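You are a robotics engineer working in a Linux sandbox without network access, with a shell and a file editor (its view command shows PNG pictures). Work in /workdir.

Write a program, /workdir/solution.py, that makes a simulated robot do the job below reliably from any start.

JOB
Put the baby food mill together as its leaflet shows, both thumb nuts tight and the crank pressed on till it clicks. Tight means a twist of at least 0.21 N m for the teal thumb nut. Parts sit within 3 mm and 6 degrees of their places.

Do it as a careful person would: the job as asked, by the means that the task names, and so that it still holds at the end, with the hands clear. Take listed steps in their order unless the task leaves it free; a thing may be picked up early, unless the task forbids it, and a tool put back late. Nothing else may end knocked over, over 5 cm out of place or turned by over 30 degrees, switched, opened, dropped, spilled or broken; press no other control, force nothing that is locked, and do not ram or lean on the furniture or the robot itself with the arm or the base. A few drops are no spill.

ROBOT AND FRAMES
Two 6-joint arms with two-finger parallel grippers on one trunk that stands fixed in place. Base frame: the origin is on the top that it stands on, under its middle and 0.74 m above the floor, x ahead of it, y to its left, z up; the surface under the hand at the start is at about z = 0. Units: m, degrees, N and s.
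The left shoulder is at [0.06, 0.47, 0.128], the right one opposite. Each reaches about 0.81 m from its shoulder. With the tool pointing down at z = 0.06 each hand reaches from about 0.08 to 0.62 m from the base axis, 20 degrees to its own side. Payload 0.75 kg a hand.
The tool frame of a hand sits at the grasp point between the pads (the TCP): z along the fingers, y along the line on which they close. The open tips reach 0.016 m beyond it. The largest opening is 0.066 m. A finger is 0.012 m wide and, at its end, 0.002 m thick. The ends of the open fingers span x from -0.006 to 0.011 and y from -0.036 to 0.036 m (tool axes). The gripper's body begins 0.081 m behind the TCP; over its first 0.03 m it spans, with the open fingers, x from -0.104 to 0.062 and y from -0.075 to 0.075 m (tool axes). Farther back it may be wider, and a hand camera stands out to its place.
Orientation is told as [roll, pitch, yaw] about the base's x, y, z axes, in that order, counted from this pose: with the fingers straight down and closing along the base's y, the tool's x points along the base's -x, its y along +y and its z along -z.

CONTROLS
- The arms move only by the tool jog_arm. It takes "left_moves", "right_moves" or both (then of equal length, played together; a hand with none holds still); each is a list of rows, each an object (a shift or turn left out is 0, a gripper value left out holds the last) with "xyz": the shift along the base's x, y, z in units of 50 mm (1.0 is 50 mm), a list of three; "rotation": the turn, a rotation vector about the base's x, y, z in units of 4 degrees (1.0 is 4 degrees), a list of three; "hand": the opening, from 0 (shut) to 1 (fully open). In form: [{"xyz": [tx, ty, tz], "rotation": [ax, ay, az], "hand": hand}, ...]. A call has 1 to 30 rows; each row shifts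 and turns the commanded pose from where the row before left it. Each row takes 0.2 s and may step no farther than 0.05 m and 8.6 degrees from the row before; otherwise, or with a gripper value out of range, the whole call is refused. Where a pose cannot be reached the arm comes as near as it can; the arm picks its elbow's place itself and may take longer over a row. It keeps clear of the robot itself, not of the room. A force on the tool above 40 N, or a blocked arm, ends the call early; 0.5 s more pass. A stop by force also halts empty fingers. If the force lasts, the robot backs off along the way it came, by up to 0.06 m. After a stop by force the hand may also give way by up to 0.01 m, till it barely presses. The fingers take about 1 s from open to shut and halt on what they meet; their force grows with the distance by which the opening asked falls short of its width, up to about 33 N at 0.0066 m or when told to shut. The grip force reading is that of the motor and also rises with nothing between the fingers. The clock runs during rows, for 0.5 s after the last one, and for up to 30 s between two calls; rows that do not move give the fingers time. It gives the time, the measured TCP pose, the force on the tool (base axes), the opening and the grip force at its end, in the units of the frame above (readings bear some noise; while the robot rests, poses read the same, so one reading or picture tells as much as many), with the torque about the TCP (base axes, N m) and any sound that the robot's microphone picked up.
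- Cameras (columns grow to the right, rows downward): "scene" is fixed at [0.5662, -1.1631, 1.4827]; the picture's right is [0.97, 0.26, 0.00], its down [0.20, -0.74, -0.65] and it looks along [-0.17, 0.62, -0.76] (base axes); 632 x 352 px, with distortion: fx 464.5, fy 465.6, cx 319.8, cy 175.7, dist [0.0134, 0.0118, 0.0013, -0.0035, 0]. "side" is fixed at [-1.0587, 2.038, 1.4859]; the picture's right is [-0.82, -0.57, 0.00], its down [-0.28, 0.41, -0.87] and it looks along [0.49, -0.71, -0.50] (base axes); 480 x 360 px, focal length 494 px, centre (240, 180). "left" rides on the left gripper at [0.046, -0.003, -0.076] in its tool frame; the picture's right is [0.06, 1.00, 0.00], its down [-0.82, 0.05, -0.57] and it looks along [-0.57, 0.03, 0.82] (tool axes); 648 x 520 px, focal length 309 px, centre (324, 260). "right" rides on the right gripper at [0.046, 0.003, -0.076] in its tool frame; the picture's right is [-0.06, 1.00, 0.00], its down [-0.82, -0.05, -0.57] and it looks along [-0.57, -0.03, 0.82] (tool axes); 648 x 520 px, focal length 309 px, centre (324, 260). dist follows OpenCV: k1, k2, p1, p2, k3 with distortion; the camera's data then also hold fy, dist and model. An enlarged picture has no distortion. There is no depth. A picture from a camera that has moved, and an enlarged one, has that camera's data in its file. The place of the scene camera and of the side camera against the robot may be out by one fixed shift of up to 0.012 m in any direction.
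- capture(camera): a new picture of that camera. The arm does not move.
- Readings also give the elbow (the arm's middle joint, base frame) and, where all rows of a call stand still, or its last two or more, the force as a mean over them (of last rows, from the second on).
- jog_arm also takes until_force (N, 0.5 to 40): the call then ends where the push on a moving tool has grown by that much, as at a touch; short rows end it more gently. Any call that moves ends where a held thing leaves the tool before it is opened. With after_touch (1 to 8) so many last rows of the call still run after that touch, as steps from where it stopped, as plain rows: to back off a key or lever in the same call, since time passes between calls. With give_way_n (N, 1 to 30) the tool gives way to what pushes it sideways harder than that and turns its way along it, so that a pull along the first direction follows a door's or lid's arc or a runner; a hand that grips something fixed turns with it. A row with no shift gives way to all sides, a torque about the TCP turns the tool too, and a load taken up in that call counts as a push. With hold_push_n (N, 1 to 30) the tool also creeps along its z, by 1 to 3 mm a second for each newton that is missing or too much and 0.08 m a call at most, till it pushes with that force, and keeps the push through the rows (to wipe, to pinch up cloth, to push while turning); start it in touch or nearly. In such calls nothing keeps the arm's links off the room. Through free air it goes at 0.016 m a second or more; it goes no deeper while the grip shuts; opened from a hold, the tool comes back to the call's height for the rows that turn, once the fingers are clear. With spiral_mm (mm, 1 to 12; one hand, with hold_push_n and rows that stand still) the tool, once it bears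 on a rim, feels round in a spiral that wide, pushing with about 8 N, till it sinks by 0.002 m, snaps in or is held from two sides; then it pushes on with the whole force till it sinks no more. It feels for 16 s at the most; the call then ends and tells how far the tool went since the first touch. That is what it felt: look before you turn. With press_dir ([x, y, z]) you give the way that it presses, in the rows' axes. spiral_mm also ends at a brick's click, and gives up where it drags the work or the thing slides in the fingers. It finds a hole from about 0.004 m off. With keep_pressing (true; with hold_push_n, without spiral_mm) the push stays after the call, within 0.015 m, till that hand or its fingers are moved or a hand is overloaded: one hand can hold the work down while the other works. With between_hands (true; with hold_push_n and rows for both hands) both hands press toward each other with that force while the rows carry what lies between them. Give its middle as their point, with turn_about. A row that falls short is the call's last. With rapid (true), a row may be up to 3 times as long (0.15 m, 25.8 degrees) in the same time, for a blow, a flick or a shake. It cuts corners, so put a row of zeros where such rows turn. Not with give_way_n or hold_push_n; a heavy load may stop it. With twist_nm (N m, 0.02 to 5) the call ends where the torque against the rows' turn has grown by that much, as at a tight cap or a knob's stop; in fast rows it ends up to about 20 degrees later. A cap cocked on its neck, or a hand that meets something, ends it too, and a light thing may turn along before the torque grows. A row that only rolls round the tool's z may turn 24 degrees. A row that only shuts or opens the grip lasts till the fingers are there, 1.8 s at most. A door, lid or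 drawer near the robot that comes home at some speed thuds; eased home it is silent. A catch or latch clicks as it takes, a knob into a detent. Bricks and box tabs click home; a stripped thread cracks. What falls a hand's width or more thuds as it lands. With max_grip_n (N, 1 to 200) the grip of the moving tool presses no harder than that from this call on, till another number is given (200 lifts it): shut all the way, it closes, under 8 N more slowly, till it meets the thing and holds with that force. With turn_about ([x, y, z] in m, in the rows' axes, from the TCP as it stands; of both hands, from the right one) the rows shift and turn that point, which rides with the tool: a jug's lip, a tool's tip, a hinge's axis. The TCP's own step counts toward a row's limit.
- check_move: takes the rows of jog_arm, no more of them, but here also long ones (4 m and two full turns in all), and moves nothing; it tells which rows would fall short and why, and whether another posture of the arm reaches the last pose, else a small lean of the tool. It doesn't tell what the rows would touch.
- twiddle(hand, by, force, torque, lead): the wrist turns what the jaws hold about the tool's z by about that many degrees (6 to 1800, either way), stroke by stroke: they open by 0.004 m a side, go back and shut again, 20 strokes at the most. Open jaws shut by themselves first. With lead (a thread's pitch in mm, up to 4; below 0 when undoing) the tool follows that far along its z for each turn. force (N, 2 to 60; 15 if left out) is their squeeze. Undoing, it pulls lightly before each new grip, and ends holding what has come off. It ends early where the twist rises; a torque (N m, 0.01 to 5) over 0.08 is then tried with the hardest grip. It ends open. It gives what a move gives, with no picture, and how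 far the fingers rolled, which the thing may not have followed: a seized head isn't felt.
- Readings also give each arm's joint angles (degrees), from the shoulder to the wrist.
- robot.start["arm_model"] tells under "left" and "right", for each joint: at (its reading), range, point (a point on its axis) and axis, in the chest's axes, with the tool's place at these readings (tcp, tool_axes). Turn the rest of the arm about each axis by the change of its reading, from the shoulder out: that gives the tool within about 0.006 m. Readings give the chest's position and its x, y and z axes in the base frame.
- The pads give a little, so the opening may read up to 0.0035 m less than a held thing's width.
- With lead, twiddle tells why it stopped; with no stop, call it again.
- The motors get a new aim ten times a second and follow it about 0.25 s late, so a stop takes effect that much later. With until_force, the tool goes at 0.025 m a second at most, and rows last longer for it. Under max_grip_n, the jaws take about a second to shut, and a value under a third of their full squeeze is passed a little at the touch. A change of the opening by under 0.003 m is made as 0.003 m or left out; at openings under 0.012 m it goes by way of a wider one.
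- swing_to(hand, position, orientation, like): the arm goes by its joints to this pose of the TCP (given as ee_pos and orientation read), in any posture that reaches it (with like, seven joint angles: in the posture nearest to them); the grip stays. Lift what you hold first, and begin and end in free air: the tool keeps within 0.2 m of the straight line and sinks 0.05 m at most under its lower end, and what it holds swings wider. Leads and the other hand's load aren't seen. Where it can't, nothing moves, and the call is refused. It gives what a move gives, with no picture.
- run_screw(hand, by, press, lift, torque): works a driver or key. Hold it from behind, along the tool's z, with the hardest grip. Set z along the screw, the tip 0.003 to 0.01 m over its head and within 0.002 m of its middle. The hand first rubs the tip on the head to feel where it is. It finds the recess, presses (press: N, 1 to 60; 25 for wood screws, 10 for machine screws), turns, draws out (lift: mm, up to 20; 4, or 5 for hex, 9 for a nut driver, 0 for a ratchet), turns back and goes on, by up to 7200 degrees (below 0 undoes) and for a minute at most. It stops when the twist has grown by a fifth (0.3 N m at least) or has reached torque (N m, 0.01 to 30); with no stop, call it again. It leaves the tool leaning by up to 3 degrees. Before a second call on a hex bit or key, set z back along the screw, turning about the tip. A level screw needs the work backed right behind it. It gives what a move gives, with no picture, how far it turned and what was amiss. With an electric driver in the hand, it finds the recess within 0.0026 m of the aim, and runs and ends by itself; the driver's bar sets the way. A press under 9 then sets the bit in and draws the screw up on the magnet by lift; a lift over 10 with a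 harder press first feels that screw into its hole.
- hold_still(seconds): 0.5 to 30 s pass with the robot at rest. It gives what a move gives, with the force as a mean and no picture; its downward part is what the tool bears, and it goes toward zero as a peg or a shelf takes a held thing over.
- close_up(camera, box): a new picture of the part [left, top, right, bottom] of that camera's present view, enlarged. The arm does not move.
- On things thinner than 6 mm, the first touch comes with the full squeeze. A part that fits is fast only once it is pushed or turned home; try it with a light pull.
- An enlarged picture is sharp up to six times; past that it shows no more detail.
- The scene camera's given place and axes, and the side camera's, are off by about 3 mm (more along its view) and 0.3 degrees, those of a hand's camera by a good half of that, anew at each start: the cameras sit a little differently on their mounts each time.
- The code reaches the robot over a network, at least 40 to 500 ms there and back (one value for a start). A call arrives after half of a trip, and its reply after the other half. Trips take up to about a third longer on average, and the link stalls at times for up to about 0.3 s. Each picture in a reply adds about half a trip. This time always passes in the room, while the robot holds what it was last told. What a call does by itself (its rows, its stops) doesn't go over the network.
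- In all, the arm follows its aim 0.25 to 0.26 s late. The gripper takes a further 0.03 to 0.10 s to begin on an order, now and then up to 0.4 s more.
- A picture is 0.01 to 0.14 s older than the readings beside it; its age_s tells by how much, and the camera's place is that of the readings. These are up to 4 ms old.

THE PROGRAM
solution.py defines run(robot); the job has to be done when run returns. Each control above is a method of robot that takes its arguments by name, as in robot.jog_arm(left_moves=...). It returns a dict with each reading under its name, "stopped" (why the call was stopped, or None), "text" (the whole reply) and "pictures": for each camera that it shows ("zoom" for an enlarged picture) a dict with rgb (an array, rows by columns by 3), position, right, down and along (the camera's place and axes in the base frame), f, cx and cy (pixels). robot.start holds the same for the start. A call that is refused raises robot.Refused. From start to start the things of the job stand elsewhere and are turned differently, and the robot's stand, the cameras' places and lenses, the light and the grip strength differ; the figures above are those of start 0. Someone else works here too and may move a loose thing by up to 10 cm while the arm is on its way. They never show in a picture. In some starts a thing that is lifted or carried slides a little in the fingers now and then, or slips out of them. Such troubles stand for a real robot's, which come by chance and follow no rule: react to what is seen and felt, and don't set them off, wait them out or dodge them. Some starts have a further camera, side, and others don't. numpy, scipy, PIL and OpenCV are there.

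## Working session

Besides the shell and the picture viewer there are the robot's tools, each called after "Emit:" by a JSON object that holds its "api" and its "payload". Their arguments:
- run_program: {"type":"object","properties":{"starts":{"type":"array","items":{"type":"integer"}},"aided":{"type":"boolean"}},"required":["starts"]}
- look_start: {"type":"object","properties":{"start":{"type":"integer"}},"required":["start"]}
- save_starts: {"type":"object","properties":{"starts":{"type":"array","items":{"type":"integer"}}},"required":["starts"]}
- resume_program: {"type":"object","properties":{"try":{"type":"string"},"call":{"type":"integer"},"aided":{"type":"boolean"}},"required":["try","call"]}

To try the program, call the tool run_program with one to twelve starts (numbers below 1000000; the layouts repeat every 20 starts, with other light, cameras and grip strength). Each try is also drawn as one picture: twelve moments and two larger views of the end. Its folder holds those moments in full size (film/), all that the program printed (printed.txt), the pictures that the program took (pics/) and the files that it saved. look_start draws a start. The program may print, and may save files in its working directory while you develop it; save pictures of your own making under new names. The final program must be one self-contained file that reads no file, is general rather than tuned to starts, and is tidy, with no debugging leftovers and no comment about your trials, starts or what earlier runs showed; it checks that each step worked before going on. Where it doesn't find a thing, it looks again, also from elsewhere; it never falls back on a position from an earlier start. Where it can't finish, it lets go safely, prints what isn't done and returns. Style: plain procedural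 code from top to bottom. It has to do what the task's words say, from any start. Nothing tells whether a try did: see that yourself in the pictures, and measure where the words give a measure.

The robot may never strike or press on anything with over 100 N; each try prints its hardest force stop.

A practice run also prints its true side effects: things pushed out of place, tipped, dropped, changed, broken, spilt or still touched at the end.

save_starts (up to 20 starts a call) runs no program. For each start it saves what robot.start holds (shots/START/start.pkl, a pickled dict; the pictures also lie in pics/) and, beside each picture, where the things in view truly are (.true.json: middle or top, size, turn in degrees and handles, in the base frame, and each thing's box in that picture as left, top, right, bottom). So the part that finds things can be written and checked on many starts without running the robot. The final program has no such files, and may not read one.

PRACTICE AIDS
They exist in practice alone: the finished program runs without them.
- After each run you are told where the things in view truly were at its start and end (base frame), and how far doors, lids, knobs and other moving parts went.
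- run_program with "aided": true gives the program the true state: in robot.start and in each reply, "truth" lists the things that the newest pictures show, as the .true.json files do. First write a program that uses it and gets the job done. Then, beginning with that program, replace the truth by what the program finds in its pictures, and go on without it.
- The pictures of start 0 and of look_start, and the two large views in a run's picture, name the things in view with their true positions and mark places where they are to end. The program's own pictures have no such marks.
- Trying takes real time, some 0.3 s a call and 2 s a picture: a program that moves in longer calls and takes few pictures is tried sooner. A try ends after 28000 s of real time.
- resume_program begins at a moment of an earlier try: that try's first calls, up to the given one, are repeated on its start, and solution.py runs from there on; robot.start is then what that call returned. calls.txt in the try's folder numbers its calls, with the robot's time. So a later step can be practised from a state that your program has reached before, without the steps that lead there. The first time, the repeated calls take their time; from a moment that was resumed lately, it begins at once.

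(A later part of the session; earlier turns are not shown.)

```bash
cd /workdir && cat src/a_geom.py src/b_parts.py src/c_vision.py
```

```text
from functools import lru_cache
from itertools import product
from math import acos, atan2, cos, hypot, sin

import cv2
import numpy as np
from scipy.optimize import least_squares
from scipy.spatial import ConvexHull
from scipy.spatial.transform import Rotation

MM = 0.001
UP = np.array([0.0, 0.0, 1.0])


# ---------------------------------------------------------------- rigid motions

def frame(position=(0, 0, 0), axes=None):
    T = np.eye(4)
    T[:3, 3] = position
    if axes is not None:
        T[:3, :3] = axes
    return T


def turn(axis, degrees):
    vector = np.eye(3)['xyz'.index(axis)] if isinstance(axis, str) else unit(axis)
    return frame(axes=cv2.Rodrigues(vector * np.radians(degrees))[0])


def unit(vector):
    vector = np.asarray(vector, float)
    return vector / np.maximum(np.linalg.norm(vector, axis=-1, keepdims=True), 1e-12)


def inv(T):
    return frame(-T[:3, :3].T @ T[:3, 3], T[:3, :3].T)


def apply(T, points):
    return np.asarray(points, float) @ T[:3, :3].T + T[:3, 3]


def motion(step):
    """The transform of a small step: a shift and a rotation vector."""
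    return frame(step[:3], cv2.Rodrigues(np.array(step[3:], float))[0])


def step_of(T):
    return np.r_[T[:3, 3], Rotation.from_matrix(T[:3, :3]).as_rotvec()]


def gap(A, B):
    """Shift and rotation vector, in base axes, that lead from pose A to pose B."""
    return np.r_[B[:3, 3] - A[:3, 3], Rotation.from_matrix(B[:3, :3] @ A[:3, :3].T).as_rotvec()]


def nudged(T, step):
    return frame(T[:3, 3] + step[:3], motion(step)[:3, :3] @ T[:3, :3])


def raised(T, height):
    return frame((0, 0, height)) @ T


def angle(a, b):
    return np.degrees(np.arccos(np.clip(unit(a) @ unit(b), -1, 1)))


# ---------------------------------------------------------------- meshes, drawn in millimetres

COLOURS = ['other', 'teal', 'green', 'orange', 'yellow', 'red', 'cream', 'steel', 'tray', 'finger']


def lathe(colour, profile, x=0.0, sides=32):
    """A solid of revolution; its (radius, height) profile climbs the outer wall."""
    around = np.arange(sides) * 2 * np.pi / sides
    ring = np.c_[np.cos(around), np.sin(around)] * (1 + np.pi ** 2 / (3 * sides ** 2))
    points = np.vstack([np.c_[ring * r + (x, 0), np.full(sides, z)] for r, z in profile])
    faces = []
    for i in range(len(profile)):
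        j = (i + 1) % len(profile)
        for k in range(sides):
            m = (k + 1) % sides
            if profile[i][0] > 0:
                faces.append((i * sides + k, i * sides + m, j * sides + m))
            if profile[j][0] > 0:
                faces.append((i * sides + k, j * sides + m, j * sides + k))
    return points, np.array(faces), colour


def hull(colour, points):
    """The convex solid round the points."""
    points = np.array(points, float)
    shell = ConvexHull(points)
    faces = shell.simplices.copy()
    a, b, c = points[faces.T]
    inward = np.sum(np.cross(b - a, c - a) * shell.equations[:, :3], 1) < 0
    faces[inward] = faces[inward, ::-1]
    return points, faces, colour


def box(colour, xs, ys, zs, T=np.eye(4)):
    return hull(colour, apply(T, [(x, y, z) for x in xs for y in ys for z in zs]))


def slab(colour, half_x, half_y, corner, zs):
    """A plate with rounded corners."""
    arc = np.radians(np.linspace(0, 90, 7))
    return hull(colour, [(sx * (half_x - corner + corner * np.cos(a)), sy * (half_y - corner + corner * np.sin(a)), z)
                         for a in arc for sx in (-1, 1) for sy in (-1, 1) for z in zs])


def solid(*pieces):
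    """One mesh of several pieces, with its edges and the two faces at each."""
    points, faces, colours, edges, sides = [], [], [], [], []
    for P, F, colour in pieces:
        _, first, same = np.unique(np.round(P, 4) + 0.0, axis=0, return_index=True, return_inverse=True)
        F = first[same.ravel()][F] + len(points)
        met = {}
        for k, face in enumerate(F, len(faces)):
            for a, b in zip(face, np.roll(face, 1)):
                if (b, a) in met:
                    edges.append((a, b))
                    sides.append((k, met[b, a]))
                met[a, b] = k
        points += list(P * MM)
        faces += list(F)
        colours += [COLOURS.index(colour)] * len(F)
    points, faces, edges, sides = map(np.array, (points, faces, edges, sides))
    a, b, c = points[faces.T]
    normals = unit(np.cross(b - a, c - a))
    bend = np.sum(normals[sides[:, 0]] * normals[sides[:, 1]], 1)
    keep = bend < 0.9999
    return dict(points=points, faces=faces, colours=np.array(colours), normals=normals,
                edges=edges[keep], sides=sides[keep], crease=bend[keep] < 0.85)


def cloud_of(mesh, spacing=3 * MM):
    """Points all over the surface of a mesh."""
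    points = []
    for a, b, c in mesh['points'][mesh['faces']]:
        count = int(max(np.linalg.norm(b - a), np.linalg.norm(c - a)) / spacing) + 1
        u, v = np.mgrid[:count + 1, :count + 1].reshape(2, -1, 1) / count
        points.append((a + u * (b - a) + v * (c - a))[(u + v)[:, 0] < 1.001])
    points = np.vstack(points)
    return points[np.unique(np.round(points / spacing), axis=0, return_index=True)[1]]


def shell_of(points, margin):
    """The corners and planes of the convex hull, with the room to be left round it."""
    shell = ConvexHull(points)
    return points[shell.vertices], np.unique(np.round(shell.equations, 5), axis=0), margin


# ---------------------------------------------------------------- the mill and the hand

POST = 72
PAD = 3
TIP = 16
DOWN = frame(axes=np.diag([-1.0, 1.0, -1.0]))


def tube(colour, outer, bore, chamfer, bottom, top, x=0.0, sides=24):
    return lathe(colour, [(bore + chamfer, bottom), (outer, bottom), (outer, top), (bore + chamfer, top),
                          (bore, top - chamfer), (bore, bottom + chamfer)], x, sides)


MESHES = dict(
    stand=solid(slab('teal', 99.7, 54.8, 25, (4.5, 17.3)),
                lathe('teal', [(32.7, 17.5), (32.7, 23.8), (28.3, 23.8), (28.3, 17.5)], sides=40),
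                *[lathe('teal', [(0, 17.3), (12.8, 17.3), (10, 79), (0, 79)], x, 20) for x in (-POST, POST)],
                *[lathe('steel', [(0, 79), (4.9, 79), (4.9, 139.5), (3.85, 140.5), (3.85, 152.5), (3, 154), (0, 154)], x, 16)
                  for x in (-POST, POST)]),
    cup=solid(lathe('green', [(0, 0), (27, 0), (27, 48), (24.5, 48), (24.5, 3), (0, 3)], sides=40)),
    hopper=solid(lathe('orange', [(21.5, 0), (33.8, 0), (33.8, 9.3), (53.7, 56.1), (51.2, 57), (31.9, 12), (31.9, 6.6), (21.5, 6.6)], sides=48),
                 *[tube('orange', 10.4, 5.45, 2.2, 5, 57, x) for x in (-POST, POST)],
                 *[box('orange', (50 * s, 63 * s), (-3, 3), (34.5, 54.5)) for s in (-1, 1)]),
    sieve=solid(lathe('steel', [(0, 0), (31, 0), (31, 3), (0, 3)], sides=40),
                lathe('cream', [(0, 3), (7, 3), (7, 17), (4.5, 17), (3.4, 15.8), (3.4, 4), (0, 4)], sides=24)),
    paddle=solid(lathe('steel', [(0, 0), (2.2, 0), (3, 1), (3, 14), (4, 21), (4, 64), (3, 64.5), (3, 76), (0, 76)], sides=16),
                 lathe('yellow', [(0, 14), (9, 14), (9, 21), (0, 21)], sides=24),
                 *[box('yellow', (9, 28), (-1, 1), (-9, 9), turn('z', a) @ frame((0, 0, 10.6)) @ turn('x', 30)) for a in (0, 180)]),
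    sleeve=solid(lathe('green', [(5.6, 0), (8.5, 0), (9, 0.5), (9, 24.5), (8.5, 25), (5.6, 25), (4.4, 23.8), (4.4, 1.2)], sides=24)),
    bridge=solid(box('cream', (-62, -10), (-8, 8), (0, 12)), box('cream', (10, 62), (-8, 8), (0, 12)),
                 tube('cream', 13, 4.4, 2.3, 0, 12), *[tube('cream', 13, 5.5, 2.3, 0, 12, x) for x in (-POST, POST)]),
    nut=solid(lathe('teal', [(4.2, 0), (9, 0), (9, 4), (14.5, 4), (14.5, 15.6), (4.9, 16), (4.2, 15.3)], sides=24)),
    crank=solid(lathe('red', [(0, 15), (3.3, 15), (3.3, 1.5), (4.6, 0), (12.5, 0), (12.5, 23), (0, 23)], sides=28),
                box('red', (10, 39.8), (-4.6, 4.6), (16, 22)),
                lathe('red', [(0, 22), (6, 22), (8, 28), (8, 42), (5.9, 45), (0, 45)], 36, 20)))
TRAY_RIM = [box('tray', (-130, 130), (111 * s, 115 * s), (0, 10)) for s in (-1, 1)] + [
    box('tray', (126 * s, 130 * s), (-115, 115), (0, 10)) for s in (-1, 1)]
MESHES.update({'left tray': solid(*TRAY_RIM, box('tray', (-76, -54), (40, 46), (4, 20))),
               'right tray': solid(*TRAY_RIM, box('tray', (63, 77), (-62, -48), (4, 20)))})
TRAY_FLOOR = 4 * MM

# For each kind: its colour, whether it is round, and the ways (in its own axes) that may point down as it lies about.
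KINDS = dict(
    stand=('teal', False, [(0, 0, -1)]),
    cup=('green', True, [(0, 0, -1), (1, 0, 0), (0, 0, 1)]),
    hopper=('orange', False, [(0, 0, -1), (0, 1, -0.4), (0, 0, 1)]),
    sieve=('steel', True, [(0, 0, -1), (14, 0, 24)]),
    paddle=('yellow', False, [(0, 0, -1), (0, 1, 0.12), (0, 1, -1.43), (1, 0.3, 0.4), (1, 0, -5)]),
    sleeve=('green', True, [(0, 0, -1), (1, 0, 0)]),
    bridge=('cream', False, [(0, 0, -1), (0, 1, 0)]),
    nut=('teal', True, [(0, 0, -1), (1, 0, 0)]),
    crank=('red', False, [(0, 0, -1), (0.12, 1, 0), (0.12, -1, 0), (-0.5, 0, 1), (0.6, 0, -1)]))


@lru_cache(None)
def cloud(kind):
    return cloud_of(MESHES[kind])


def resting(kind, down):
    """The pose of a part that lies over the origin with this way of its own pointing down."""
    T = frame(axes=Rotation.align_vectors([-UP], [unit(down)])[0].as_matrix())
    points = apply(T, MESHES[kind]['points'])
    return frame(-np.r_[(points.min(0) + points.max(0))[:2] / 2, points[:, 2].min()]) @ T


def middle(kind, pose):
    points = MESHES[kind]['points']
    return apply(pose, (points.min(0) + points.max(0)) / 2)


def extent(kind):
    return np.linalg.norm(np.ptp(MESHES[kind]['points'], axis=0))


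@lru_cache(None)
def hand_model(width):
    """A hand that is open by this many whole millimetres, in its tool frame: its meshes and its convex shells."""
    blades, roots = [], []
    for side in (1, -1):
        tip, knee, bump, root = ([(x, side * (width / 2 + y), z) for x in xs for y in ys] for xs, ys, z in (
            ((-2, 8), (0, 1.6), TIP), ((-19.7, 17.7), (5, 23.9), -33), ((-25, 27), (6.3, 27), -46), ((-22, 20), (8, 28), -81)))
        blades.append(hull('finger', tip + knee))
        roots.append(hull('finger', knee + bump + root))
    body = [box('other', (-25, 25), (-75, 75), (-111, -81)), box('other', (-104, -20), (-23, 23), (-150, -94)),
            box('other', (-32, 32), (-35, 35), (-230, -111)), box('other', (20, 62), (-20, 20), (-111, -78))]
    shells = [shell_of(piece[0] * MM, margin * MM) for group, margin in ((blades, 0), (roots, 2), (body, 5)) for piece in group]
    return dict(blades=solid(*blades), fingers=solid(*blades, *roots), whole=solid(*blades, *roots, *body), shells=shells)


@lru_cache(None)
def hand_cloud():
    return cloud_of(hand_model(66)['whole'], 12 * MM)


# ---------------------------------------------------------------- pictures and edge fitting

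# Each colour's hue, the spread of it, its least saturation and how far its hue drifts in glare.
HUES = dict(teal=(177, 20, 0.36, 0), green=(100, 26, 0.36, 0), orange=(23, 11, 0.5, 4), yellow=(49, 12, 0.36, 3), red=(358, 11, 0.42, 0))


def ramp(value, low, high):
    return np.clip((value - low) / (high - low), 0, 1)


def view_of(picture, gains=(1, 1, 1)):
    """A picture with its camera and, for each colour of the parts, a map of how well the pixels match it."""
    raw = cv2.GaussianBlur(np.asarray(picture['rgb'], np.float32) / 255, (0, 0), 0.8)
    rgb = np.minimum(raw * (1 + (np.float32(gains) - 1) * ramp(raw.min(2, keepdims=True), 0.97, 0.8)), 1)
    hue, saturation, value = cv2.split(cv2.cvtColor(rgb, cv2.COLOR_RGB2HSV))
    maps = np.zeros((len(COLOURS),) + hue.shape, np.float32)
    glare = ramp(raw.max(2), 0.82, 0.97)
    for colour, (centre, spread, least, drift) in HUES.items():
        off = np.abs((hue - centre - drift * glare + 180) % 360 - 180) - abs(drift) * glare
        maps[COLOURS.index(colour)] = (ramp(off, spread + 6, spread - 2) * ramp(saturation / least + 0.35 * glare, 0.8, 1.2)
                                       * ramp(value, 0.05, 0.11))
    warm = rgb[..., 0] - np.maximum(rgb[..., 2] + 0.01 - 0.045 * ramp(value, 0.6, 0.85), rgb[..., 1] - 0.035)
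    maps[COLOURS.index('cream')] = (ramp(warm + ramp(value, 0.85, 0.97) * 0.04, -0.01, 0.02) * ramp(saturation, 0.42, 0.3)
                                    * ramp(value, 0.25, 0.4))
    red, green, blue = cv2.split(cv2.GaussianBlur(rgb, (0, 0), 1.2) + 0.02)
    maps[COLOURS.index('tray')] = ramp(blue / green, 0.97, 1.03) * ramp(blue / red, 1.02, 1.08) * ramp(saturation, 0.45, 0.35)
    maps[COLOURS.index('steel')] = (ramp(red / green, 0.93, 0.97) * ramp(blue / red, 1.08, 1.03) * ramp(saturation, 0.45, 0.35)
                                    * ramp(value, 0.2, 0.3))
    u, _, vt = np.linalg.svd(np.c_[picture['right'], picture['down'], picture['along']])
    return dict(raw=raw, lab=cv2.cvtColor(rgb, cv2.COLOR_RGB2Lab), maps=maps, camera=frame(picture['position'], u @ vt),
                f=picture['f'], centre=np.array([picture['cx'] - 0.5, picture['cy'] - 0.5]), size=np.array(hue.shape[::-1]))


def pixels(view, points):
    local = apply(inv(view['camera']), points)
    return view['centre'] + view['f'] * local[..., :2] / np.maximum(local[..., 2:], 1e-3)


def rays(view, spots):
    """Directions through pixels, in the camera's axes, of depth one."""
    spots = np.atleast_2d(spots)
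    return np.c_[(spots - view['centre']) / view['f'], np.ones(len(spots))]


def cast(view, bodies, spots):
    """Depth, colour, normal and body number of what each pixel should show."""
    through = rays(view, spots).astype(np.float32)
    depth, colour = np.full(len(through), 9.0), np.zeros(len(through), int)
    normal, owner = np.zeros((len(through), 3)), np.full(len(through), -1)
    for number, (mesh, pose) in enumerate(bodies):
        T = inv(view['camera']) @ pose
        points, normals = apply(T, mesh['points']), mesh['normals'] @ T[:3, :3].T
        near = np.arange(len(through))
        if points[:, 2].min() > 0.002:
            flat = points[:, :2] / points[:, 2:]
            near = np.flatnonzero(np.all((through[:, :2] >= flat.min(0)) & (through[:, :2] <= flat.max(0)), 1))
        offset = np.sum(normals * points[mesh['faces'][:, 0]], 1)
        front = np.flatnonzero(offset < 0)
        a, b, c = points[mesh['faces'][front].T]
        inside = np.ones((len(near), len(front)), bool)
        for p, q in ((a, b), (b, c), (c, a)):
            inside &= through[near] @ np.cross(p, q).T.astype(np.float32) <= 0
        ray, face = np.nonzero(inside)
        ray, face = near[ray], front[face]
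        far = offset[face] / np.minimum(np.sum(normals[face] * through[ray], 1), -1e-9)
        order = np.argsort(-far)
        order = order[far[order] < depth[ray[order]]]
        ray, face = ray[order], face[order]
        depth[ray], colour[ray], normal[ray], owner[ray] = far[order], mesh['colours'][face], normals[face], number
    return depth, colour, normal, owner


def outline(view, bodies, others, most):
    """Points on the edges of the bodies that the view should show, with the way across them and the colours beside."""
    ends = []
    for mesh, pose in bodies:
        eye = apply(inv(pose), view['camera'][:3, 3])
        facing = np.sum(mesh['normals'] * (eye - mesh['points'][mesh['faces'][:, 0]]), 1) > 0
        one, two = facing[mesh['sides'].T]
        ends.append(apply(pose, mesh['points'][mesh['edges'][(one != two) | (one & mesh['crease'])]]))
    ends = np.vstack(ends)
    ends = ends[apply(inv(view['camera']), ends)[..., 2].min(1) > 0.01]
    flat = pixels(view, ends)
    shown = np.all((flat.max(1) > 0) & (flat.min(1) < view['size']), 1)
    ends, flat = ends[shown], flat[shown]
    along = flat[:, 1] - flat[:, 0]
    run = np.r_[0, np.cumsum(np.minimum(np.linalg.norm(along, axis=1), view['size'][0]))]
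    marks = np.arange(0.5, run[-1], max(2.5, run[-1] / most))
    k = np.searchsorted(run, marks) - 1
    share = ((marks - run[k]) / (run[k + 1] - run[k]))[:, None]
    points = ends[k, 0] * (1 - share) + ends[k, 1] * share
    across = unit(along[k][:, ::-1] * (1, -1))
    spots = pixels(view, points)
    shown = np.all((spots > 4) & (spots < view['size'] - 5), 1)
    points, across, spots = points[shown], across[shown], spots[shown]
    depth, colour, normal, owner = (x.reshape(2, len(spots), *x.shape[1:]) for x in
                                    cast(view, bodies + others, np.r_[spots - 0.7 * across, spots + 0.7 * across]))
    distance = apply(inv(view['camera']), points)[:, 2]
    pixel = distance / view['f']
    grazing = np.abs(np.sum(normal * unit(rays(view, spots)), 2))
    touching = np.abs(depth - distance) < 0.3 * MM + 1.5 * pixel / np.maximum(grazing, 0.12)
    seen = np.any(touching & (owner >= 0) & (owner < len(bodies)), 0) & np.all(touching | (depth > distance), 0)
    jump = ~touching.all(0) | (colour[0] != colour[1])
    keep = seen & (jump | (np.sum(normal[0] * normal[1], 1) < 0.85))
    return dict(points=points[keep], across=across[keep], spots=spots[keep], colours=colour[:, keep], jump=jump[keep])


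def edge_candidates(view, line, reach):
    """For each outline point, the three best edges across it: their offsets in pixels and their weights."""
    steps = np.arange(-reach - 4, reach + 5, dtype=np.float32)
    grid = (line['spots'][:, None] + line['across'][:, None] * steps[:, None]).astype(np.float32)
    side = (line['across'][:, None, ::-1] * (1.2, -1.2)).astype(np.float32)

    def sample(image):
        return sum(cv2.remap(image, grid + k * side, None, cv2.INTER_LINEAR, borderMode=cv2.BORDER_REPLICATE)
                   for k in (-1, 0, 1)) / 3

    lab = sample(view['lab'])
    slope = np.linalg.norm(lab[:, 2:] - lab[:, :-2], axis=2)[:, 2:-2]
    before, now, after = slope[:, :-2], slope[:, 1:-1], slope[:, 2:]
    first, second = line['colours']
    gate = np.where((first == second)[:, None], 0.15, np.full(now.shape, 0.3))
    known = np.zeros(len(first), bool)
    for colour in np.unique(line['colours']):
        if COLOURS[colour] in HUES or COLOURS[colour] == 'cream':
            match = sample(view['maps'][colour])
            low = np.maximum(match[:, :-8], match[:, 2:-6]), np.minimum(match[:, :-8], match[:, 2:-6])
            high = np.maximum(match[:, 8:], match[:, 6:-2]), np.minimum(match[:, 8:], match[:, 6:-2])
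            score = np.where(((first == colour) & (second == colour))[:, None], 0.35 * low[0] * high[0],
                             np.where((first == colour)[:, None], low[0] * (1 - 0.9 * high[1]), high[0] * (1 - 0.9 * low[1])))
            here = (first == colour) | (second == colour)
            gate[here] = np.maximum(gate[here] * known[here, None], score[here])
            known |= here
    weight = np.where((now >= before) & (now > after), np.maximum(gate, 0.08) * now ** 2 / (now ** 2 + 16), 0)
    fine = 0.5 * (after - before) / np.maximum(2 * now - before - after, 1e-6)
    best = np.argsort(-weight * np.exp(-0.5 * (steps[4:-4] / reach) ** 2), axis=1)[:, :3]
    return np.take_along_axis(steps[4:-4] + np.clip(fine, -0.5, 0.5), best, 1), np.take_along_axis(weight, best, 1)


def fit(views, bodies, others, origin, spread, search, most=900):
    """Move the bodies as one until their edges lie on those of the views.

    spread is the doubt about the three shifts (mm) and turns (degrees) in the frame origin, search how far off (mm) an
    edge is first sought. Gives the move, the share of the colour edges that were found, and the remaining doubt."""
    prior = np.diag(1 / np.r_[np.array(spread[:3]) * MM, np.radians(spread[3:])] ** 2)
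    state, information, share = np.eye(4), prior, 0.0
    widths = [search * MM * 0.55 ** k for k in range(9) if search * 0.55 ** k > 0.9] + [0.8 * MM] * 2
    for width in widths:
        now = origin @ state
        moved = [(mesh, now @ inv(origin) @ pose) for mesh, pose in bodies]
        rows = []
        for view in views:
            line = outline(view, moved, others, most)
            if len(line['points']) < 8:
                continue
            local = apply(inv(view['camera']), line['points'])
            scale = local[:, 2] / view['f']
            offsets, weights = edge_candidates(view, line, int(np.clip(width / np.median(scale), 3, 70)))
            pull = np.c_[line['across'], -np.sum(line['across'] * local[:, :2], 1) / local[:, 2]]
            pull = pull @ view['camera'][:3, :3].T @ now[:3, :3]
            rows.append((np.c_[pull, np.cross(apply(inv(now), line['points']), pull)], offsets * scale[:, None], weights,
                         scale, np.where(line['colours'][0] != line['colours'][1], 1, 0.3 * line['jump'])))
        if not rows:
            return np.eye(4), 0.0, np.linalg.inv(prior)
        J, offsets, weights, scale, border = (np.concatenate(x) for x in zip(*rows))
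        step = np.zeros(6)
        for sigma in width * np.array([0.7, 0.6, 0.5, 0.4, 0.3, 0.25, 0.2]):
            sigma = np.maximum(sigma, 0.8 * scale)[:, None]
            miss = offsets - (J @ step)[:, None]
            like = weights * np.exp(-0.5 * (miss / sigma) ** 2)
            belief = like / (like.sum(1, keepdims=True) + 0.04) * weights / sigma ** 2 * min(1, 60 / len(J))
            information = J.T @ (J * belief.sum(1)[:, None]) + prior
            step = np.linalg.solve(information, J.T @ np.sum(belief * offsets, 1) - prior @ step_of(state))
        state = state @ motion(step)
        found = np.any((np.abs(miss) < np.maximum(0.6 * MM, 1.5 * scale)[:, None]) & (weights > 0.1 * border[:, None]), 1)
        share = found @ border / max(border.sum(), 15)
    return origin @ state @ inv(origin), share, np.linalg.inv(information)


def silhouette(view, bodies, colour=None, shrink=1):
    """The pixels that the bodies, or their faces of one colour, cover."""
    mask = np.zeros(view['size'][::-1] // shrink, np.uint8)
    for mesh, pose in bodies:
        eye = apply(inv(pose), view['camera'][:3, 3])
        use = np.sum(mesh['normals'] * (eye - mesh['points'][mesh['faces'][:, 0]]), 1) > 0
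        if colour:
            use &= mesh['colours'] == COLOURS.index(colour)
        flat = np.clip((pixels(view, apply(pose, mesh['points'])) + 0.5) / shrink - 0.5, -3000, 3000)
        for triangle in np.round(flat[mesh['faces'][use]] * 8).astype(np.int32):
            cv2.fillConvexPoly(mask, triangle, 1, shift=3)
    return mask
```

```bash
cd /workdir && cat src/d_arm.py src/e_room.py
```

```text
# ---------------------------------------------------------------- the arms

HANDS = ('left', 'right')
SIDE = {'left': 1, 'right': -1}
OTHER = {'left': 'right', 'right': 'left'}
JOINTS = [0, 1, 3, 4, 5, 6]
EASY = np.array([[-175, -104, 18, -110, 12, -175], [175, 70, 158, 110, 126, 175]])[:, :, None]
OPEN = 66
state = {}
arms = {}


class Trouble(Exception):
    """A step did not go as it should."""


def call(control, **arguments):
    reply = getattr(state['robot'], control)(**arguments)
    if 'left_ee_pos' in reply:
        state['reply'] = reply
    state['heard'] += str(reply.get('heard', ''))
    return reply


def set_up(robot):
    state.update(robot=robot, reply=robot.start, heard='', watching=False)
    chest = frame(robot.start['chest position'], np.array(robot.start['chest axes']).T)
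    for hand in HANDS:
        model = robot.start['arm_model'][hand]
        u, _, vt = np.linalg.svd(np.array(model['tool_axes']).T)
        arms[hand] = dict(at=np.radians(model['at'])[JOINTS], limits=np.radians(np.clip(np.array(model['range'])[JOINTS], *EASY)),
                          axes=unit(np.array(model['axis'])[JOINTS]) @ chest[:3, :3].T,
                          points=apply(chest, model['point'])[JOINTS], tool=chest @ frame(model['tcp'], u @ vt),
                          offsets=np.zeros(6), footing=np.eye(4), base=np.eye(4), mount=np.eye(4), fingers=np.zeros(6),
                          trim=np.zeros(6), gains=np.ones(3), held=None)
        straight, _, points = chain(hand, np.zeros(6))
        upper, fore, reach = np.diff(np.vstack([points[[1, 2, 4]], straight[:3, 3]]), axis=0)
        arms[hand]['links'] = (*np.linalg.norm([upper, fore, reach], axis=1), atan2(upper[0], upper[2]))
        view = view_of(robot.start['pictures'][hand])
        arms[hand].update(lens=inv(read_pose(hand)) @ view['camera'], size=view['size'], f=view['f'], command=joints(hand))


def chain(hand, q):
    """The tool's pose for these joint angles, its Jacobian and the joints' places."""
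    arm, T, axes, points = arms[hand], np.eye(4), [], []
    for axis, point, change in zip(arm['axes'], arm['points'], q - arm['at']):
        axes.append(T[:3, :3] @ axis)
        points.append(T[:3, :3] @ point + T[:3, 3])
        R = cv2.Rodrigues(axis * change)[0]
        T = T @ frame(point - R @ point, R)
    T, axes, points = T @ arm['tool'], np.array(axes), np.array(points)
    return T, np.r_[np.cross(axes, T[:3, 3] - points).T, axes.T], points


def read_pose(hand):
    axes = Rotation.from_euler('xyz', state['reply'][hand + '_orientation'], degrees=True).as_matrix()
    return frame(state['reply'][hand + '_ee_pos'], axes) @ DOWN


def joints(hand, read=None):
    """The joint angles, made finer with a reading of the tool's pose."""
    q = np.radians(state['reply'][hand + '_joint angles'])[JOINTS]
    T, J, _ = chain(hand, q)
    return q + np.linalg.solve(J.T @ J + 1e-5 * np.eye(6), J.T @ gap(T, read_pose(hand) if read is None else read))


def tool(hand, q=None):
    """Where the tool truly is, by the calibration."""
    q = joints(hand) if q is None else q
    return arms[hand]['base'] @ chain(hand, q + arms[hand]['offsets'])[0]


def opening(hand):
    return int(round(state['reply'][hand + '_grip_width'] / MM))


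def rough_posture(hand, pose, margin=6):
    """Joint readings that put the tool within a millimetre or two of this pose, or None where the arm cannot get there with ease."""
    arm = arms[hand]
    goal = inv(arm['base']) @ pose
    upper, fore, reach, crook = arm['links']
    x, y, z = goal[:3, 3] - reach * goal[:3, 2] - arm['points'][1]
    bend = (x * x + y * y + z * z - upper ** 2 - fore ** 2) / (2 * upper * fore)
    if abs(bend) > 1:
        return None
    bend, bearing = acos(bend), atan2(y, x)
    lean = atan2(hypot(x, y), z) - atan2(fore * sin(bend), upper + fore * cos(bend))
    R = motion((0, 0, 0, 0, -lean - bend, 0))[:3, :3] @ motion((0, 0, 0, 0, 0, -bearing))[:3, :3] @ goal[:3, :3]
    mirror = -SIDE[hand]
    q = np.array([mirror * bearing, lean - crook, bend + crook, mirror * atan2(R[1, 2], R[0, 2]),
                  atan2(hypot(R[0, 2], R[1, 2]), R[2, 2]), mirror * atan2(R[2, 1], -R[2, 0])]) - arm['offsets']
    return q if np.minimum(q - arm['limits'][:, 0], arm['limits'][:, 1] - q).min() > margin * np.pi / 180 else None


def posture(hand, pose, margin=1):
    """The same, made exact."""
    q = rough_posture(hand, pose, margin)
    for _ in () if q is None else range(2):
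        T, J, _ = chain(hand, q + arms[hand]['offsets'])
        q = q + np.linalg.solve(J.T @ J + 1e-5 * np.eye(6), J.T @ gap(T, inv(arms[hand]['base']) @ pose))
    return q


def lag(hand, q, direction):
    """How far the command has to lead each joint: by its sag and, in the direction of travel, by its friction."""
    T, J, points = chain(hand, q)
    centres = np.array([points[1] + points[2], points[2] + points[4], points[4] + T[:3, 3]]) / 2
    load = np.array([sum(J[3:, j] @ np.cross(centre - points[j], UP * weight)
                         for last, centre, weight in zip((1, 2, 4), centres, (7.8, 7.5, 7.5)) if j <= last) for j in range(6)])
    friction = np.array([0.12, 0.06, 0.05, 0.13, 0.13, 0.08]) + 0.1 * np.abs(load)
    return np.radians(np.array([0, 0.14, 0.13, 0.5, 0.3, 0]) * load + direction * friction) + arms[hand]['trim']


def send(hand, path, **options):
    """Command these joint angles one after the other, as rows of the tool. Tells whether all were carried out."""
    arm, rows, ends = arms[hand], [], [arms[hand]['command']]
    for q in path:
        start = ends[-1]
        step = gap(chain(hand, start)[0], chain(hand, q)[0])
        count = int(max(np.linalg.norm(step[:3]) / 0.047, np.degrees(np.linalg.norm(step[3:])) / 8.2)) + 1
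        for k in range(1, count + 1):
            ends.append(start + (q - start) * k / count)
            step = gap(chain(hand, ends[-2])[0], chain(hand, ends[-1])[0])
            rows.append({'xyz': (step[:3] / 0.05).tolist(), 'rotation': (np.degrees(step[3:]) / 4).tolist()})
    for first in range(0, len(rows), 30):
        reply = call('jog_arm', **{hand + '_moves': rows[first:first + 30]}, **options)
        arm['command'] = ends[min(first + 30, len(rows))]
        if reply['stopped'] or 'out of reach' in reply['text']:
            arm['command'] = joints(hand) + lag(hand, joints(hand), 0)
            return False
    return True


def spaced(hand, start, end, speed):
    """Joint angles from start to end, a row's step apart, easing in and out."""
    poses = [chain(hand, start + (end - start) * s)[0] for s in np.linspace(0, 1, 5)]
    steps = np.array([gap(a, b) for a, b in zip(poses, poses[1:])]) * 4
    count = int(np.ceil(max(np.linalg.norm(steps[:, :3], axis=1).max() / (0.2 * speed),
                            np.degrees(np.linalg.norm(steps[:, 3:], axis=1).max()) / 7)))
    pace = np.ones(max(count, 1)) if count < 4 else np.r_[0.35, 0.7, np.ones(count - 2), 0.7, 0.35]
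    return [start + (end - start) * s for s in np.cumsum(pace) / pace.sum()]


def drive(hand, path, learn=0.3):
    """Follow the joint angles, taking up the joints' play on the way and letting it go at the end."""
    before = [joints(hand)] * 3 + path
    aims = [q + lag(hand, q, np.clip((q - past) / np.radians(0.06), -1, 1)) for q, past in zip(path, before)]
    done = send(hand, aims + [aims[-1], path[-1] + lag(hand, path[-1], 0)])
    if done:
        arms[hand]['trim'] = np.clip(arms[hand]['trim'] + learn * (path[-1] - joints(hand)), -0.012, 0.012)
    return done


def glide(hand, pose, speed=0.06, learn=0.3, within=(9, 9)):
    """Move the tool in a straight line, and nudge it until it is within so many millimetres of the pose, sideways and in height.

    Gives what is left of the way: a shift and a rotation vector."""
    start, path = tool(hand), [joints(hand)]
    step = gap(start, pose)
    count = int(max(np.linalg.norm(step[:3]) / (0.2 * speed), np.degrees(np.linalg.norm(step[3:])) / 5)) + 1
    for k in range(1, count + 1):
        path.append(posture(hand, nudged(start, step * k / count), 0))
        if path[-1] is None or abs(path[-1][5] - path[-2][5]) > 1:
            raise Trouble(f'the {hand} arm is at the end of its reach')
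    drive(hand, path[1:], learn)
    for _ in range(3):
        miss = gap(tool(hand), pose)[:3]
        off = np.array([np.hypot(*miss[:2]), abs(miss[2])]) / MM
        if np.any(off > within) and off.max() < 8:
            J = chain(hand, joints(hand))[1][:3]
            ease = J * (0.3, 1, 0.05, 1, 1, 0)
            send(hand, [arms[hand]['command'] + ease.T @ np.linalg.solve(J @ ease.T, np.clip(miss, -3 * MM, 3 * MM) * (off > within)[[0, 0, 1]])])
    return gap(tool(hand), pose)


def pointing(position, yaw=0, pitch=0, roll=0):
    return frame(position) @ turn('z', yaw) @ turn('y', pitch) @ turn('x', roll) @ DOWN


def grip(hand, width, force=200):
    call('jog_arm', **{hand + '_moves': [{'hand': min(width / OPEN, 1)}]}, max_grip_n=force)


# ---------------------------------------------------------------- keeping clear

# The stand's pose and the parts on it, the kinds still wanted, the things that lie about and where the last part was seen.
world = dict(stand=None, fitted=[], wanted=[], loose=[], trays=[], last=np.zeros(3))


def mill(pose=None):
    """The stand and what has been put on it, as kinds and poses."""
    pose = world['stand'] if pose is None else pose
    return [] if pose is None else [(kind, pose @ seat) for kind, seat in [('stand', np.eye(4))] + world['fitted']]


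def bodies(things):
    return [(MESHES[kind], pose) for kind, pose in things]


def lying(but=None):
    return [(thing['kind'], thing['pose']) for thing in world['loose'] if thing is not but]


def carried(hands=HANDS):
    return [(arms[hand]['held']['kind'], tool(hand) @ arms[hand]['held']['grip']) for hand in hands if arms[hand]['held']]


@lru_cache(None)
def trunk():
    """Points on the robot's mast and on the feet of its arms."""
    drums = [(np.zeros(3), 45, 600)] + [(arms[hand]['points'][0] * (1, 1, 0), r, h) for hand in HANDS for r, h in ((110, 20), (65, 170))]
    return np.vstack([at + cloud_of(solid(lathe('other', [(0, 0), (r, 0), (r, h), (0, h)], sides=16)), 12 * MM) for at, r, h in drums])


def scenery(but=None):
    """Points on all that stands still."""
    return np.vstack([trunk()] + [apply(pose, cloud(kind)) for kind, pose in mill() + lying(but) + world['trays']])


def obstacles(hand):
    """Points on all that this hand has to keep clear of."""
    other = OTHER[hand]
    places = chain(other, joints(other))[2]
    forearm = np.linspace(places[2], places[4], 20)[:, None] + 0.04 * np.r_[np.eye(3), -np.eye(3)]
    return np.vstack([scenery(), apply(tool(other), hand_cloud()), forearm.reshape(-1, 3)]
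                     + [apply(pose, cloud(kind)) for kind, pose in carried([other])])


def floor(points):
    """The height of the table or tray under each point."""
    height = np.zeros(len(points))
    for _, pose in world['trays']:
        height[np.all(np.abs(apply(inv(pose), points)[:, :2]) < (0.130, 0.115), 1)] = TRAY_FLOOR
    return height


def room_ahead(points):
    """How far the points stay short of the leaflet and the pillar, which stand behind the work."""
    if world['stand'] is None:
        return 0.46 - points[:, 0]
    x, y, z = (points - world['stand'][:3, 3]).T
    leaflet = np.max([0.18 + 0.7 * z - x, -0.11 - y, y - 0.36], 0)
    return np.minimum(leaflet, np.max([0.23 - x, -0.31 - y, y + 0.1], 0))


def boxed(points, low, high):
    """Those of the points, given as columns, that lie in a box."""
    for axis in (2, 0, 1):
        points = points[:, (points[axis] > low[axis]) & (points[axis] < high[axis])]
    return points


def clearance(pose, width, points, load=()):
    """The room round a hand at this pose, and round the shells of its load; 30 mm at the most."""
    shells = hand_model(width)['shells'] + list(load)
    corners = np.vstack([shell[0] for shell in shells])
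    placed = apply(pose, corners)
    margins = np.concatenate([np.full(len(shell[0]), shell[2]) for shell in shells])
    least = min(0.03, (np.minimum(2 * (placed[:, 2] - floor(placed) + MM), room_ahead(placed)) - margins).min())
    local = boxed(pose[:3, :3].T @ (points - pose[:3, 3]).T, corners.min(0) - 0.035, corners.max(0) + 0.035)
    for corners, planes, margin in shells:
        close = boxed(local, corners.min(0) - max(least, 0) - margin, corners.max(0) + max(least, 0) + margin)
        least = min(least, (planes[:, :3] @ close + planes[:, 3:]).max(0).min(initial=1) - margin)
    return least


def lifted(hand, q, height, pulls=(0, 0.03, 0.07, 0.12)):
    """Joint angles for the tool higher up, drawn in towards the shoulder as far as the reach demands."""
    pose = tool(hand, q)
    inward = unit((arms[hand]['points'][1] - pose[:3, 3]) * (1, 1, 0))
    for pull in pulls:
        higher = posture(hand, frame(UP * height + inward * pull) @ pose)
        if higher is not None and abs(higher[5] - q[5]) < 1:
            return higher
    return q


def travel(hand, goal):
    """Take the arm to these joint angles, over or round whatever is in the way."""
    if goal is None:
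        raise Trouble(f'the {hand} arm is at the end of its reach')
    arms[hand]['base'] = arms[hand]['footing']
    start, points, held = joints(hand), obstacles(hand), arms[hand]['held']
    load = [shell_of(apply(held['grip'], MESHES[held['kind']]['points']), 0)] if held else []
    ends = [(tool(hand, q), clearance(tool(hand, q), opening(hand), points, load)) for q in (start, goal)]

    @lru_cache(None)
    def spare(q):
        pose = tool(hand, np.array(q))
        needed = min(room + 0.3 * np.linalg.norm(gap(pose, end) * (1, 1, 0.3, 0.1, 0.1, 0.1)) - 2 * MM for end, room in ends)
        return clearance(pose, opening(hand), points, load) - min(0.02, needed)

    best, heights = (-1, None), (0, 0.04, 0.09, 0.15, 0.22)
    for up, down, pull in sorted(product(heights, heights, (0, 0.06, 0.12)), key=sum):
        first, last = (lifted(hand, q, height) if height else q for q, height in ((start, up), (goal, down)))
        stops = [start, first] + [lifted(hand, (first + last) / 2, 0, (pull,))] * (pull > 0) + [last, goal]
        path = [q for a, b in zip(stops, stops[1:]) if a is not b for q in spaced(hand, a, b, 0.16)]
        least = 1
        for q in (q for a, b in zip([start] + path, path) for q in ((a + b) / 2, b)):
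            least = min(least, spare(tuple(q)))
            if least < best[0]:
                break
        if least > best[0] + MM:
            best = (least, path)
        if best[0] >= -MM:
            break
    if best[0] < -0.012:
        raise Trouble(f'the {hand} hand finds no free way')
    if not drive(hand, best[1], learn=0):
        raise Trouble(f'the {hand} hand was stopped on its way')


def park(hand):
    pose = pointing((0.24, 0.36 * SIDE[hand], 0.26), -30 * SIDE[hand])
    if np.linalg.norm(gap(tool(hand), pose)[:3]) > 0.02:
        travel(hand, posture(hand, pose))


def wake(hand):
    """Rise a little by an absolute order, after which the arm's command is known exactly."""
    q = lifted(hand, joints(hand), 0.03)
    pose = chain(hand, q)[0] @ DOWN
    try:
        call('swing_to', hand=hand, position=pose[:3, 3].tolist(),
             orientation=Rotation.from_matrix(pose[:3, :3]).as_euler('xyz', degrees=True).tolist())
        arms[hand]['command'] = q
    except state['robot'].Refused:
        arms[hand]['command'] = joints(hand) + lag(hand, joints(hand), 0)
        drive(hand, spaced(hand, joints(hand), q, 0.06))


# ---------------------------------------------------------------- looking

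def lens(hand):
    """The camera's pose in the tool frame."""
    return arms[hand]['mount'] @ arms[hand]['lens']


def look(hand, point=None, span=None):
    """A view from this hand: all of it, or enlarged to a span round a point."""
    size, f = arms[hand]['size'], arms[hand]['f']
    local = None if point is None else apply(inv(tool(hand) @ lens(hand)), point)
    share = 1 if point is None else max(span / max(local[2], 0.01) * f / size[1], 1 / 6)
    if share > 0.8:
        picture = call('capture', camera=hand)['pictures'][hand]
    else:
        half = size * share / 2
        spot = np.clip(size / 2 + f * local[:2] / local[2], half, size - half)
        picture = call('close_up', camera=hand, box=np.r_[spot - half, spot + half].round().astype(int).tolist())['pictures']['zoom']
    view = view_of(picture, arms[hand]['gains'])
    q = joints(hand, view['camera'] @ inv(arms[hand]['lens']))
    view.update(hand=hand, q=q, tool=tool(hand, q), camera=tool(hand, q) @ lens(hand))
    view['hands'] = [(hand_model(opening(hand))['fingers'], view['tool']),
                     (hand_model(opening(OTHER[hand]))['whole'], tool(OTHER[hand]))]
    return view


def vantages(hand, point, distance, ways, more=np.zeros((0, 3))):
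    """Joint angles from which the camera has the point in the free part of its picture.

    Each way is an elevation, a bearing away from the arm's own and a spin about the line of sight, in degrees."""
    points = np.vstack([obstacles(hand), more])
    bearing = np.degrees(np.arctan2(*(point - arms[hand]['points'][0])[1::-1]))
    for elevation, swing, spin in ways:
        sight = frame(point) @ turn('z', bearing + swing) @ turn('y', elevation - 90) @ DOWN @ frame((0, 0, -distance))
        pose = sight @ turn('z', spin) @ turn('y', 14) @ frame(-lens(hand)[:3, 3])
        q = posture(hand, pose, 6)
        if q is not None and clearance(pose, opening(hand), points) > 0.02:
            yield q


def face(hand, point, distance, elevations=(80, 68, 56, 45), swings=(0, 30, -30, 60, -60), spin=0):
    """Bring the camera to look at the point. Tells whether it could."""
    ways = [(elevation, swing, spin) for elevation in elevations for swing in swings]
    for q in vantages(hand, np.asarray(point, float), distance, ways):
        travel(hand, q)
        return True
    return False


def on_plane(view, spots, height):
    through = rays(view, spots) @ view['camera'][:3, :3].T
    return view['camera'][:3, 3] + through * (height - view['camera'][2, 3]) / np.minimum(through[:, 2:], -1e-3)


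def on_table(point):
    """Whether a part could lie here: not on the robot, not on the leaflet and not beyond the hands' reach."""
    behind = world['stand'] is not None and room_ahead(np.array([point * (1, 1, 0)]))[0] < 0
    on_robot = np.hypot(*point[:2]) < 0.06 or any(np.hypot(*(point - arms[hand]['points'][0])[:2]) < 0.105 for hand in HANDS)
    return -0.1 < point[0] < 0.62 and abs(point[1]) < 0.55 and not behind and not on_robot


def patches(view, kind, known):
    """Where patches of the kind's colour lie that the known things do not explain, the largest first."""
    wanted = view['maps'][COLOURS.index(KINDS[kind][0])] > 0.5
    wanted &= cv2.dilate(silhouette(view, bodies(known), KINDS[kind][0]) | silhouette(view, view['hands']), np.ones((9, 9))) == 0
    _, labels, stats, spots = cv2.connectedComponentsWithStats(cv2.morphologyEx(wanted.astype(np.uint8), cv2.MORPH_CLOSE, np.ones((5, 5))))
    found = []
    for area, spot in sorted(zip(stats[1:, 4], spots[1:].tolist()), reverse=True):
        point = on_plane(view, spot, 0.015)[0]
        area *= (apply(inv(view['camera']), point)[2] / view['f']) ** 2
        if on_table(point) and 0.012 < area / extent(kind) ** 2 < 1.2:
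            found.append(point)
    return found


def recognise(view, kind, point, known, doubt=(3, 6)):
    """The pose in which a part of this kind best explains the picture near the point, with a score up to one.

    doubt is that about its height (mm) and its lean (degrees)."""
    colour, is_round, downs = KINDS[kind]
    mesh, others = MESHES[kind], view['hands'] + bodies(known)
    shrink = int(np.clip(extent(kind) / 40 * view['f'] / np.linalg.norm(view['camera'][:3, 3] - point), 1, 8))
    size = tuple(view['size'] // shrink)
    seen = cv2.resize(view['maps'][COLOURS.index(colour), :size[1] * shrink, :size[0] * shrink], size, interpolation=cv2.INTER_AREA)
    free = 1.0 - (silhouette(view, view['hands'], None, shrink) | silhouette(view, bodies(known), colour, shrink))
    votes = np.pad(((2 * seen - 1) * free).astype(np.float32), 12)
    guesses = []
    for number, down in enumerate(downs):
        for yaw in range(0, 1 if is_round and not down[0] else 360, 18):
            pose = frame((*point[:2], 2 * MM)) @ turn('z', yaw) @ resting(kind, down)
            mask = silhouette(view, [(mesh, pose)], colour, shrink)
            x, y, w, h = cv2.boundingRect(mask)
            if w:
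                fits = cv2.matchTemplate(votes[y:y + h + 24, x:x + w + 24], mask[y:y + h, x:x + w].astype(np.float32), cv2.TM_CCORR)
                _, score, _, shift = cv2.minMaxLoc(fits)
                spot = pixels(view, middle(kind, pose))
                a, b = on_plane(view, [spot, spot + shrink * (np.array(shift) - 12)], middle(kind, pose)[2])
                guesses.append((score, number, frame(b - a) @ pose))
    guesses.sort(key=lambda guess: -guess[0])
    tried, best = [], (0.0, None)
    for score, number, pose in guesses:
        if tried.count(number) < 2 and score > 0.4 * guesses[0][0]:
            tried.append(number)
            move, share, _ = fit([view], [(mesh, pose)], others, frame(middle(kind, pose)), (8, 8, doubt[0], doubt[1], doubt[1], 15),
                                 max(4, extent(kind) / MM / 18), 400)
            score = share * overlap(view, kind, move @ pose, others) * (0.88 if number else 1)
            best = max(best, (score, move @ pose), key=lambda pair: pair[0])
    return best


def overlap(view, kind, pose, others):
    """How much of a part's own colour shows where it should, and no more of it just round about; from zero to one."""
    colour = COLOURS.index(KINDS[kind][0])
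    flat = pixels(view, apply(pose, MESHES[kind]['points']))
    low, high = flat.min(0) - 0.12 * np.ptp(flat, axis=0), flat.max(0) + 0.12 * np.ptp(flat, axis=0)
    spots = np.stack(np.meshgrid(*np.linspace(np.maximum(low, 0), np.minimum(high, view['size'] - 1), 44).T), -1).reshape(-1, 2)
    spots = spots[np.all((spots >= 0) & (spots <= view['size'] - 1), 1)]
    _, colours, _, owner = cast(view, [(MESHES[kind], pose)] + others, spots)
    seen = view['maps'][colour][tuple(spots.round().astype(int).T[::-1])]
    own = (owner == 0) & (colours == colour)
    return float(seen[own].sum() / max(own.sum() + seen[owner < 0].sum(), 8))
```

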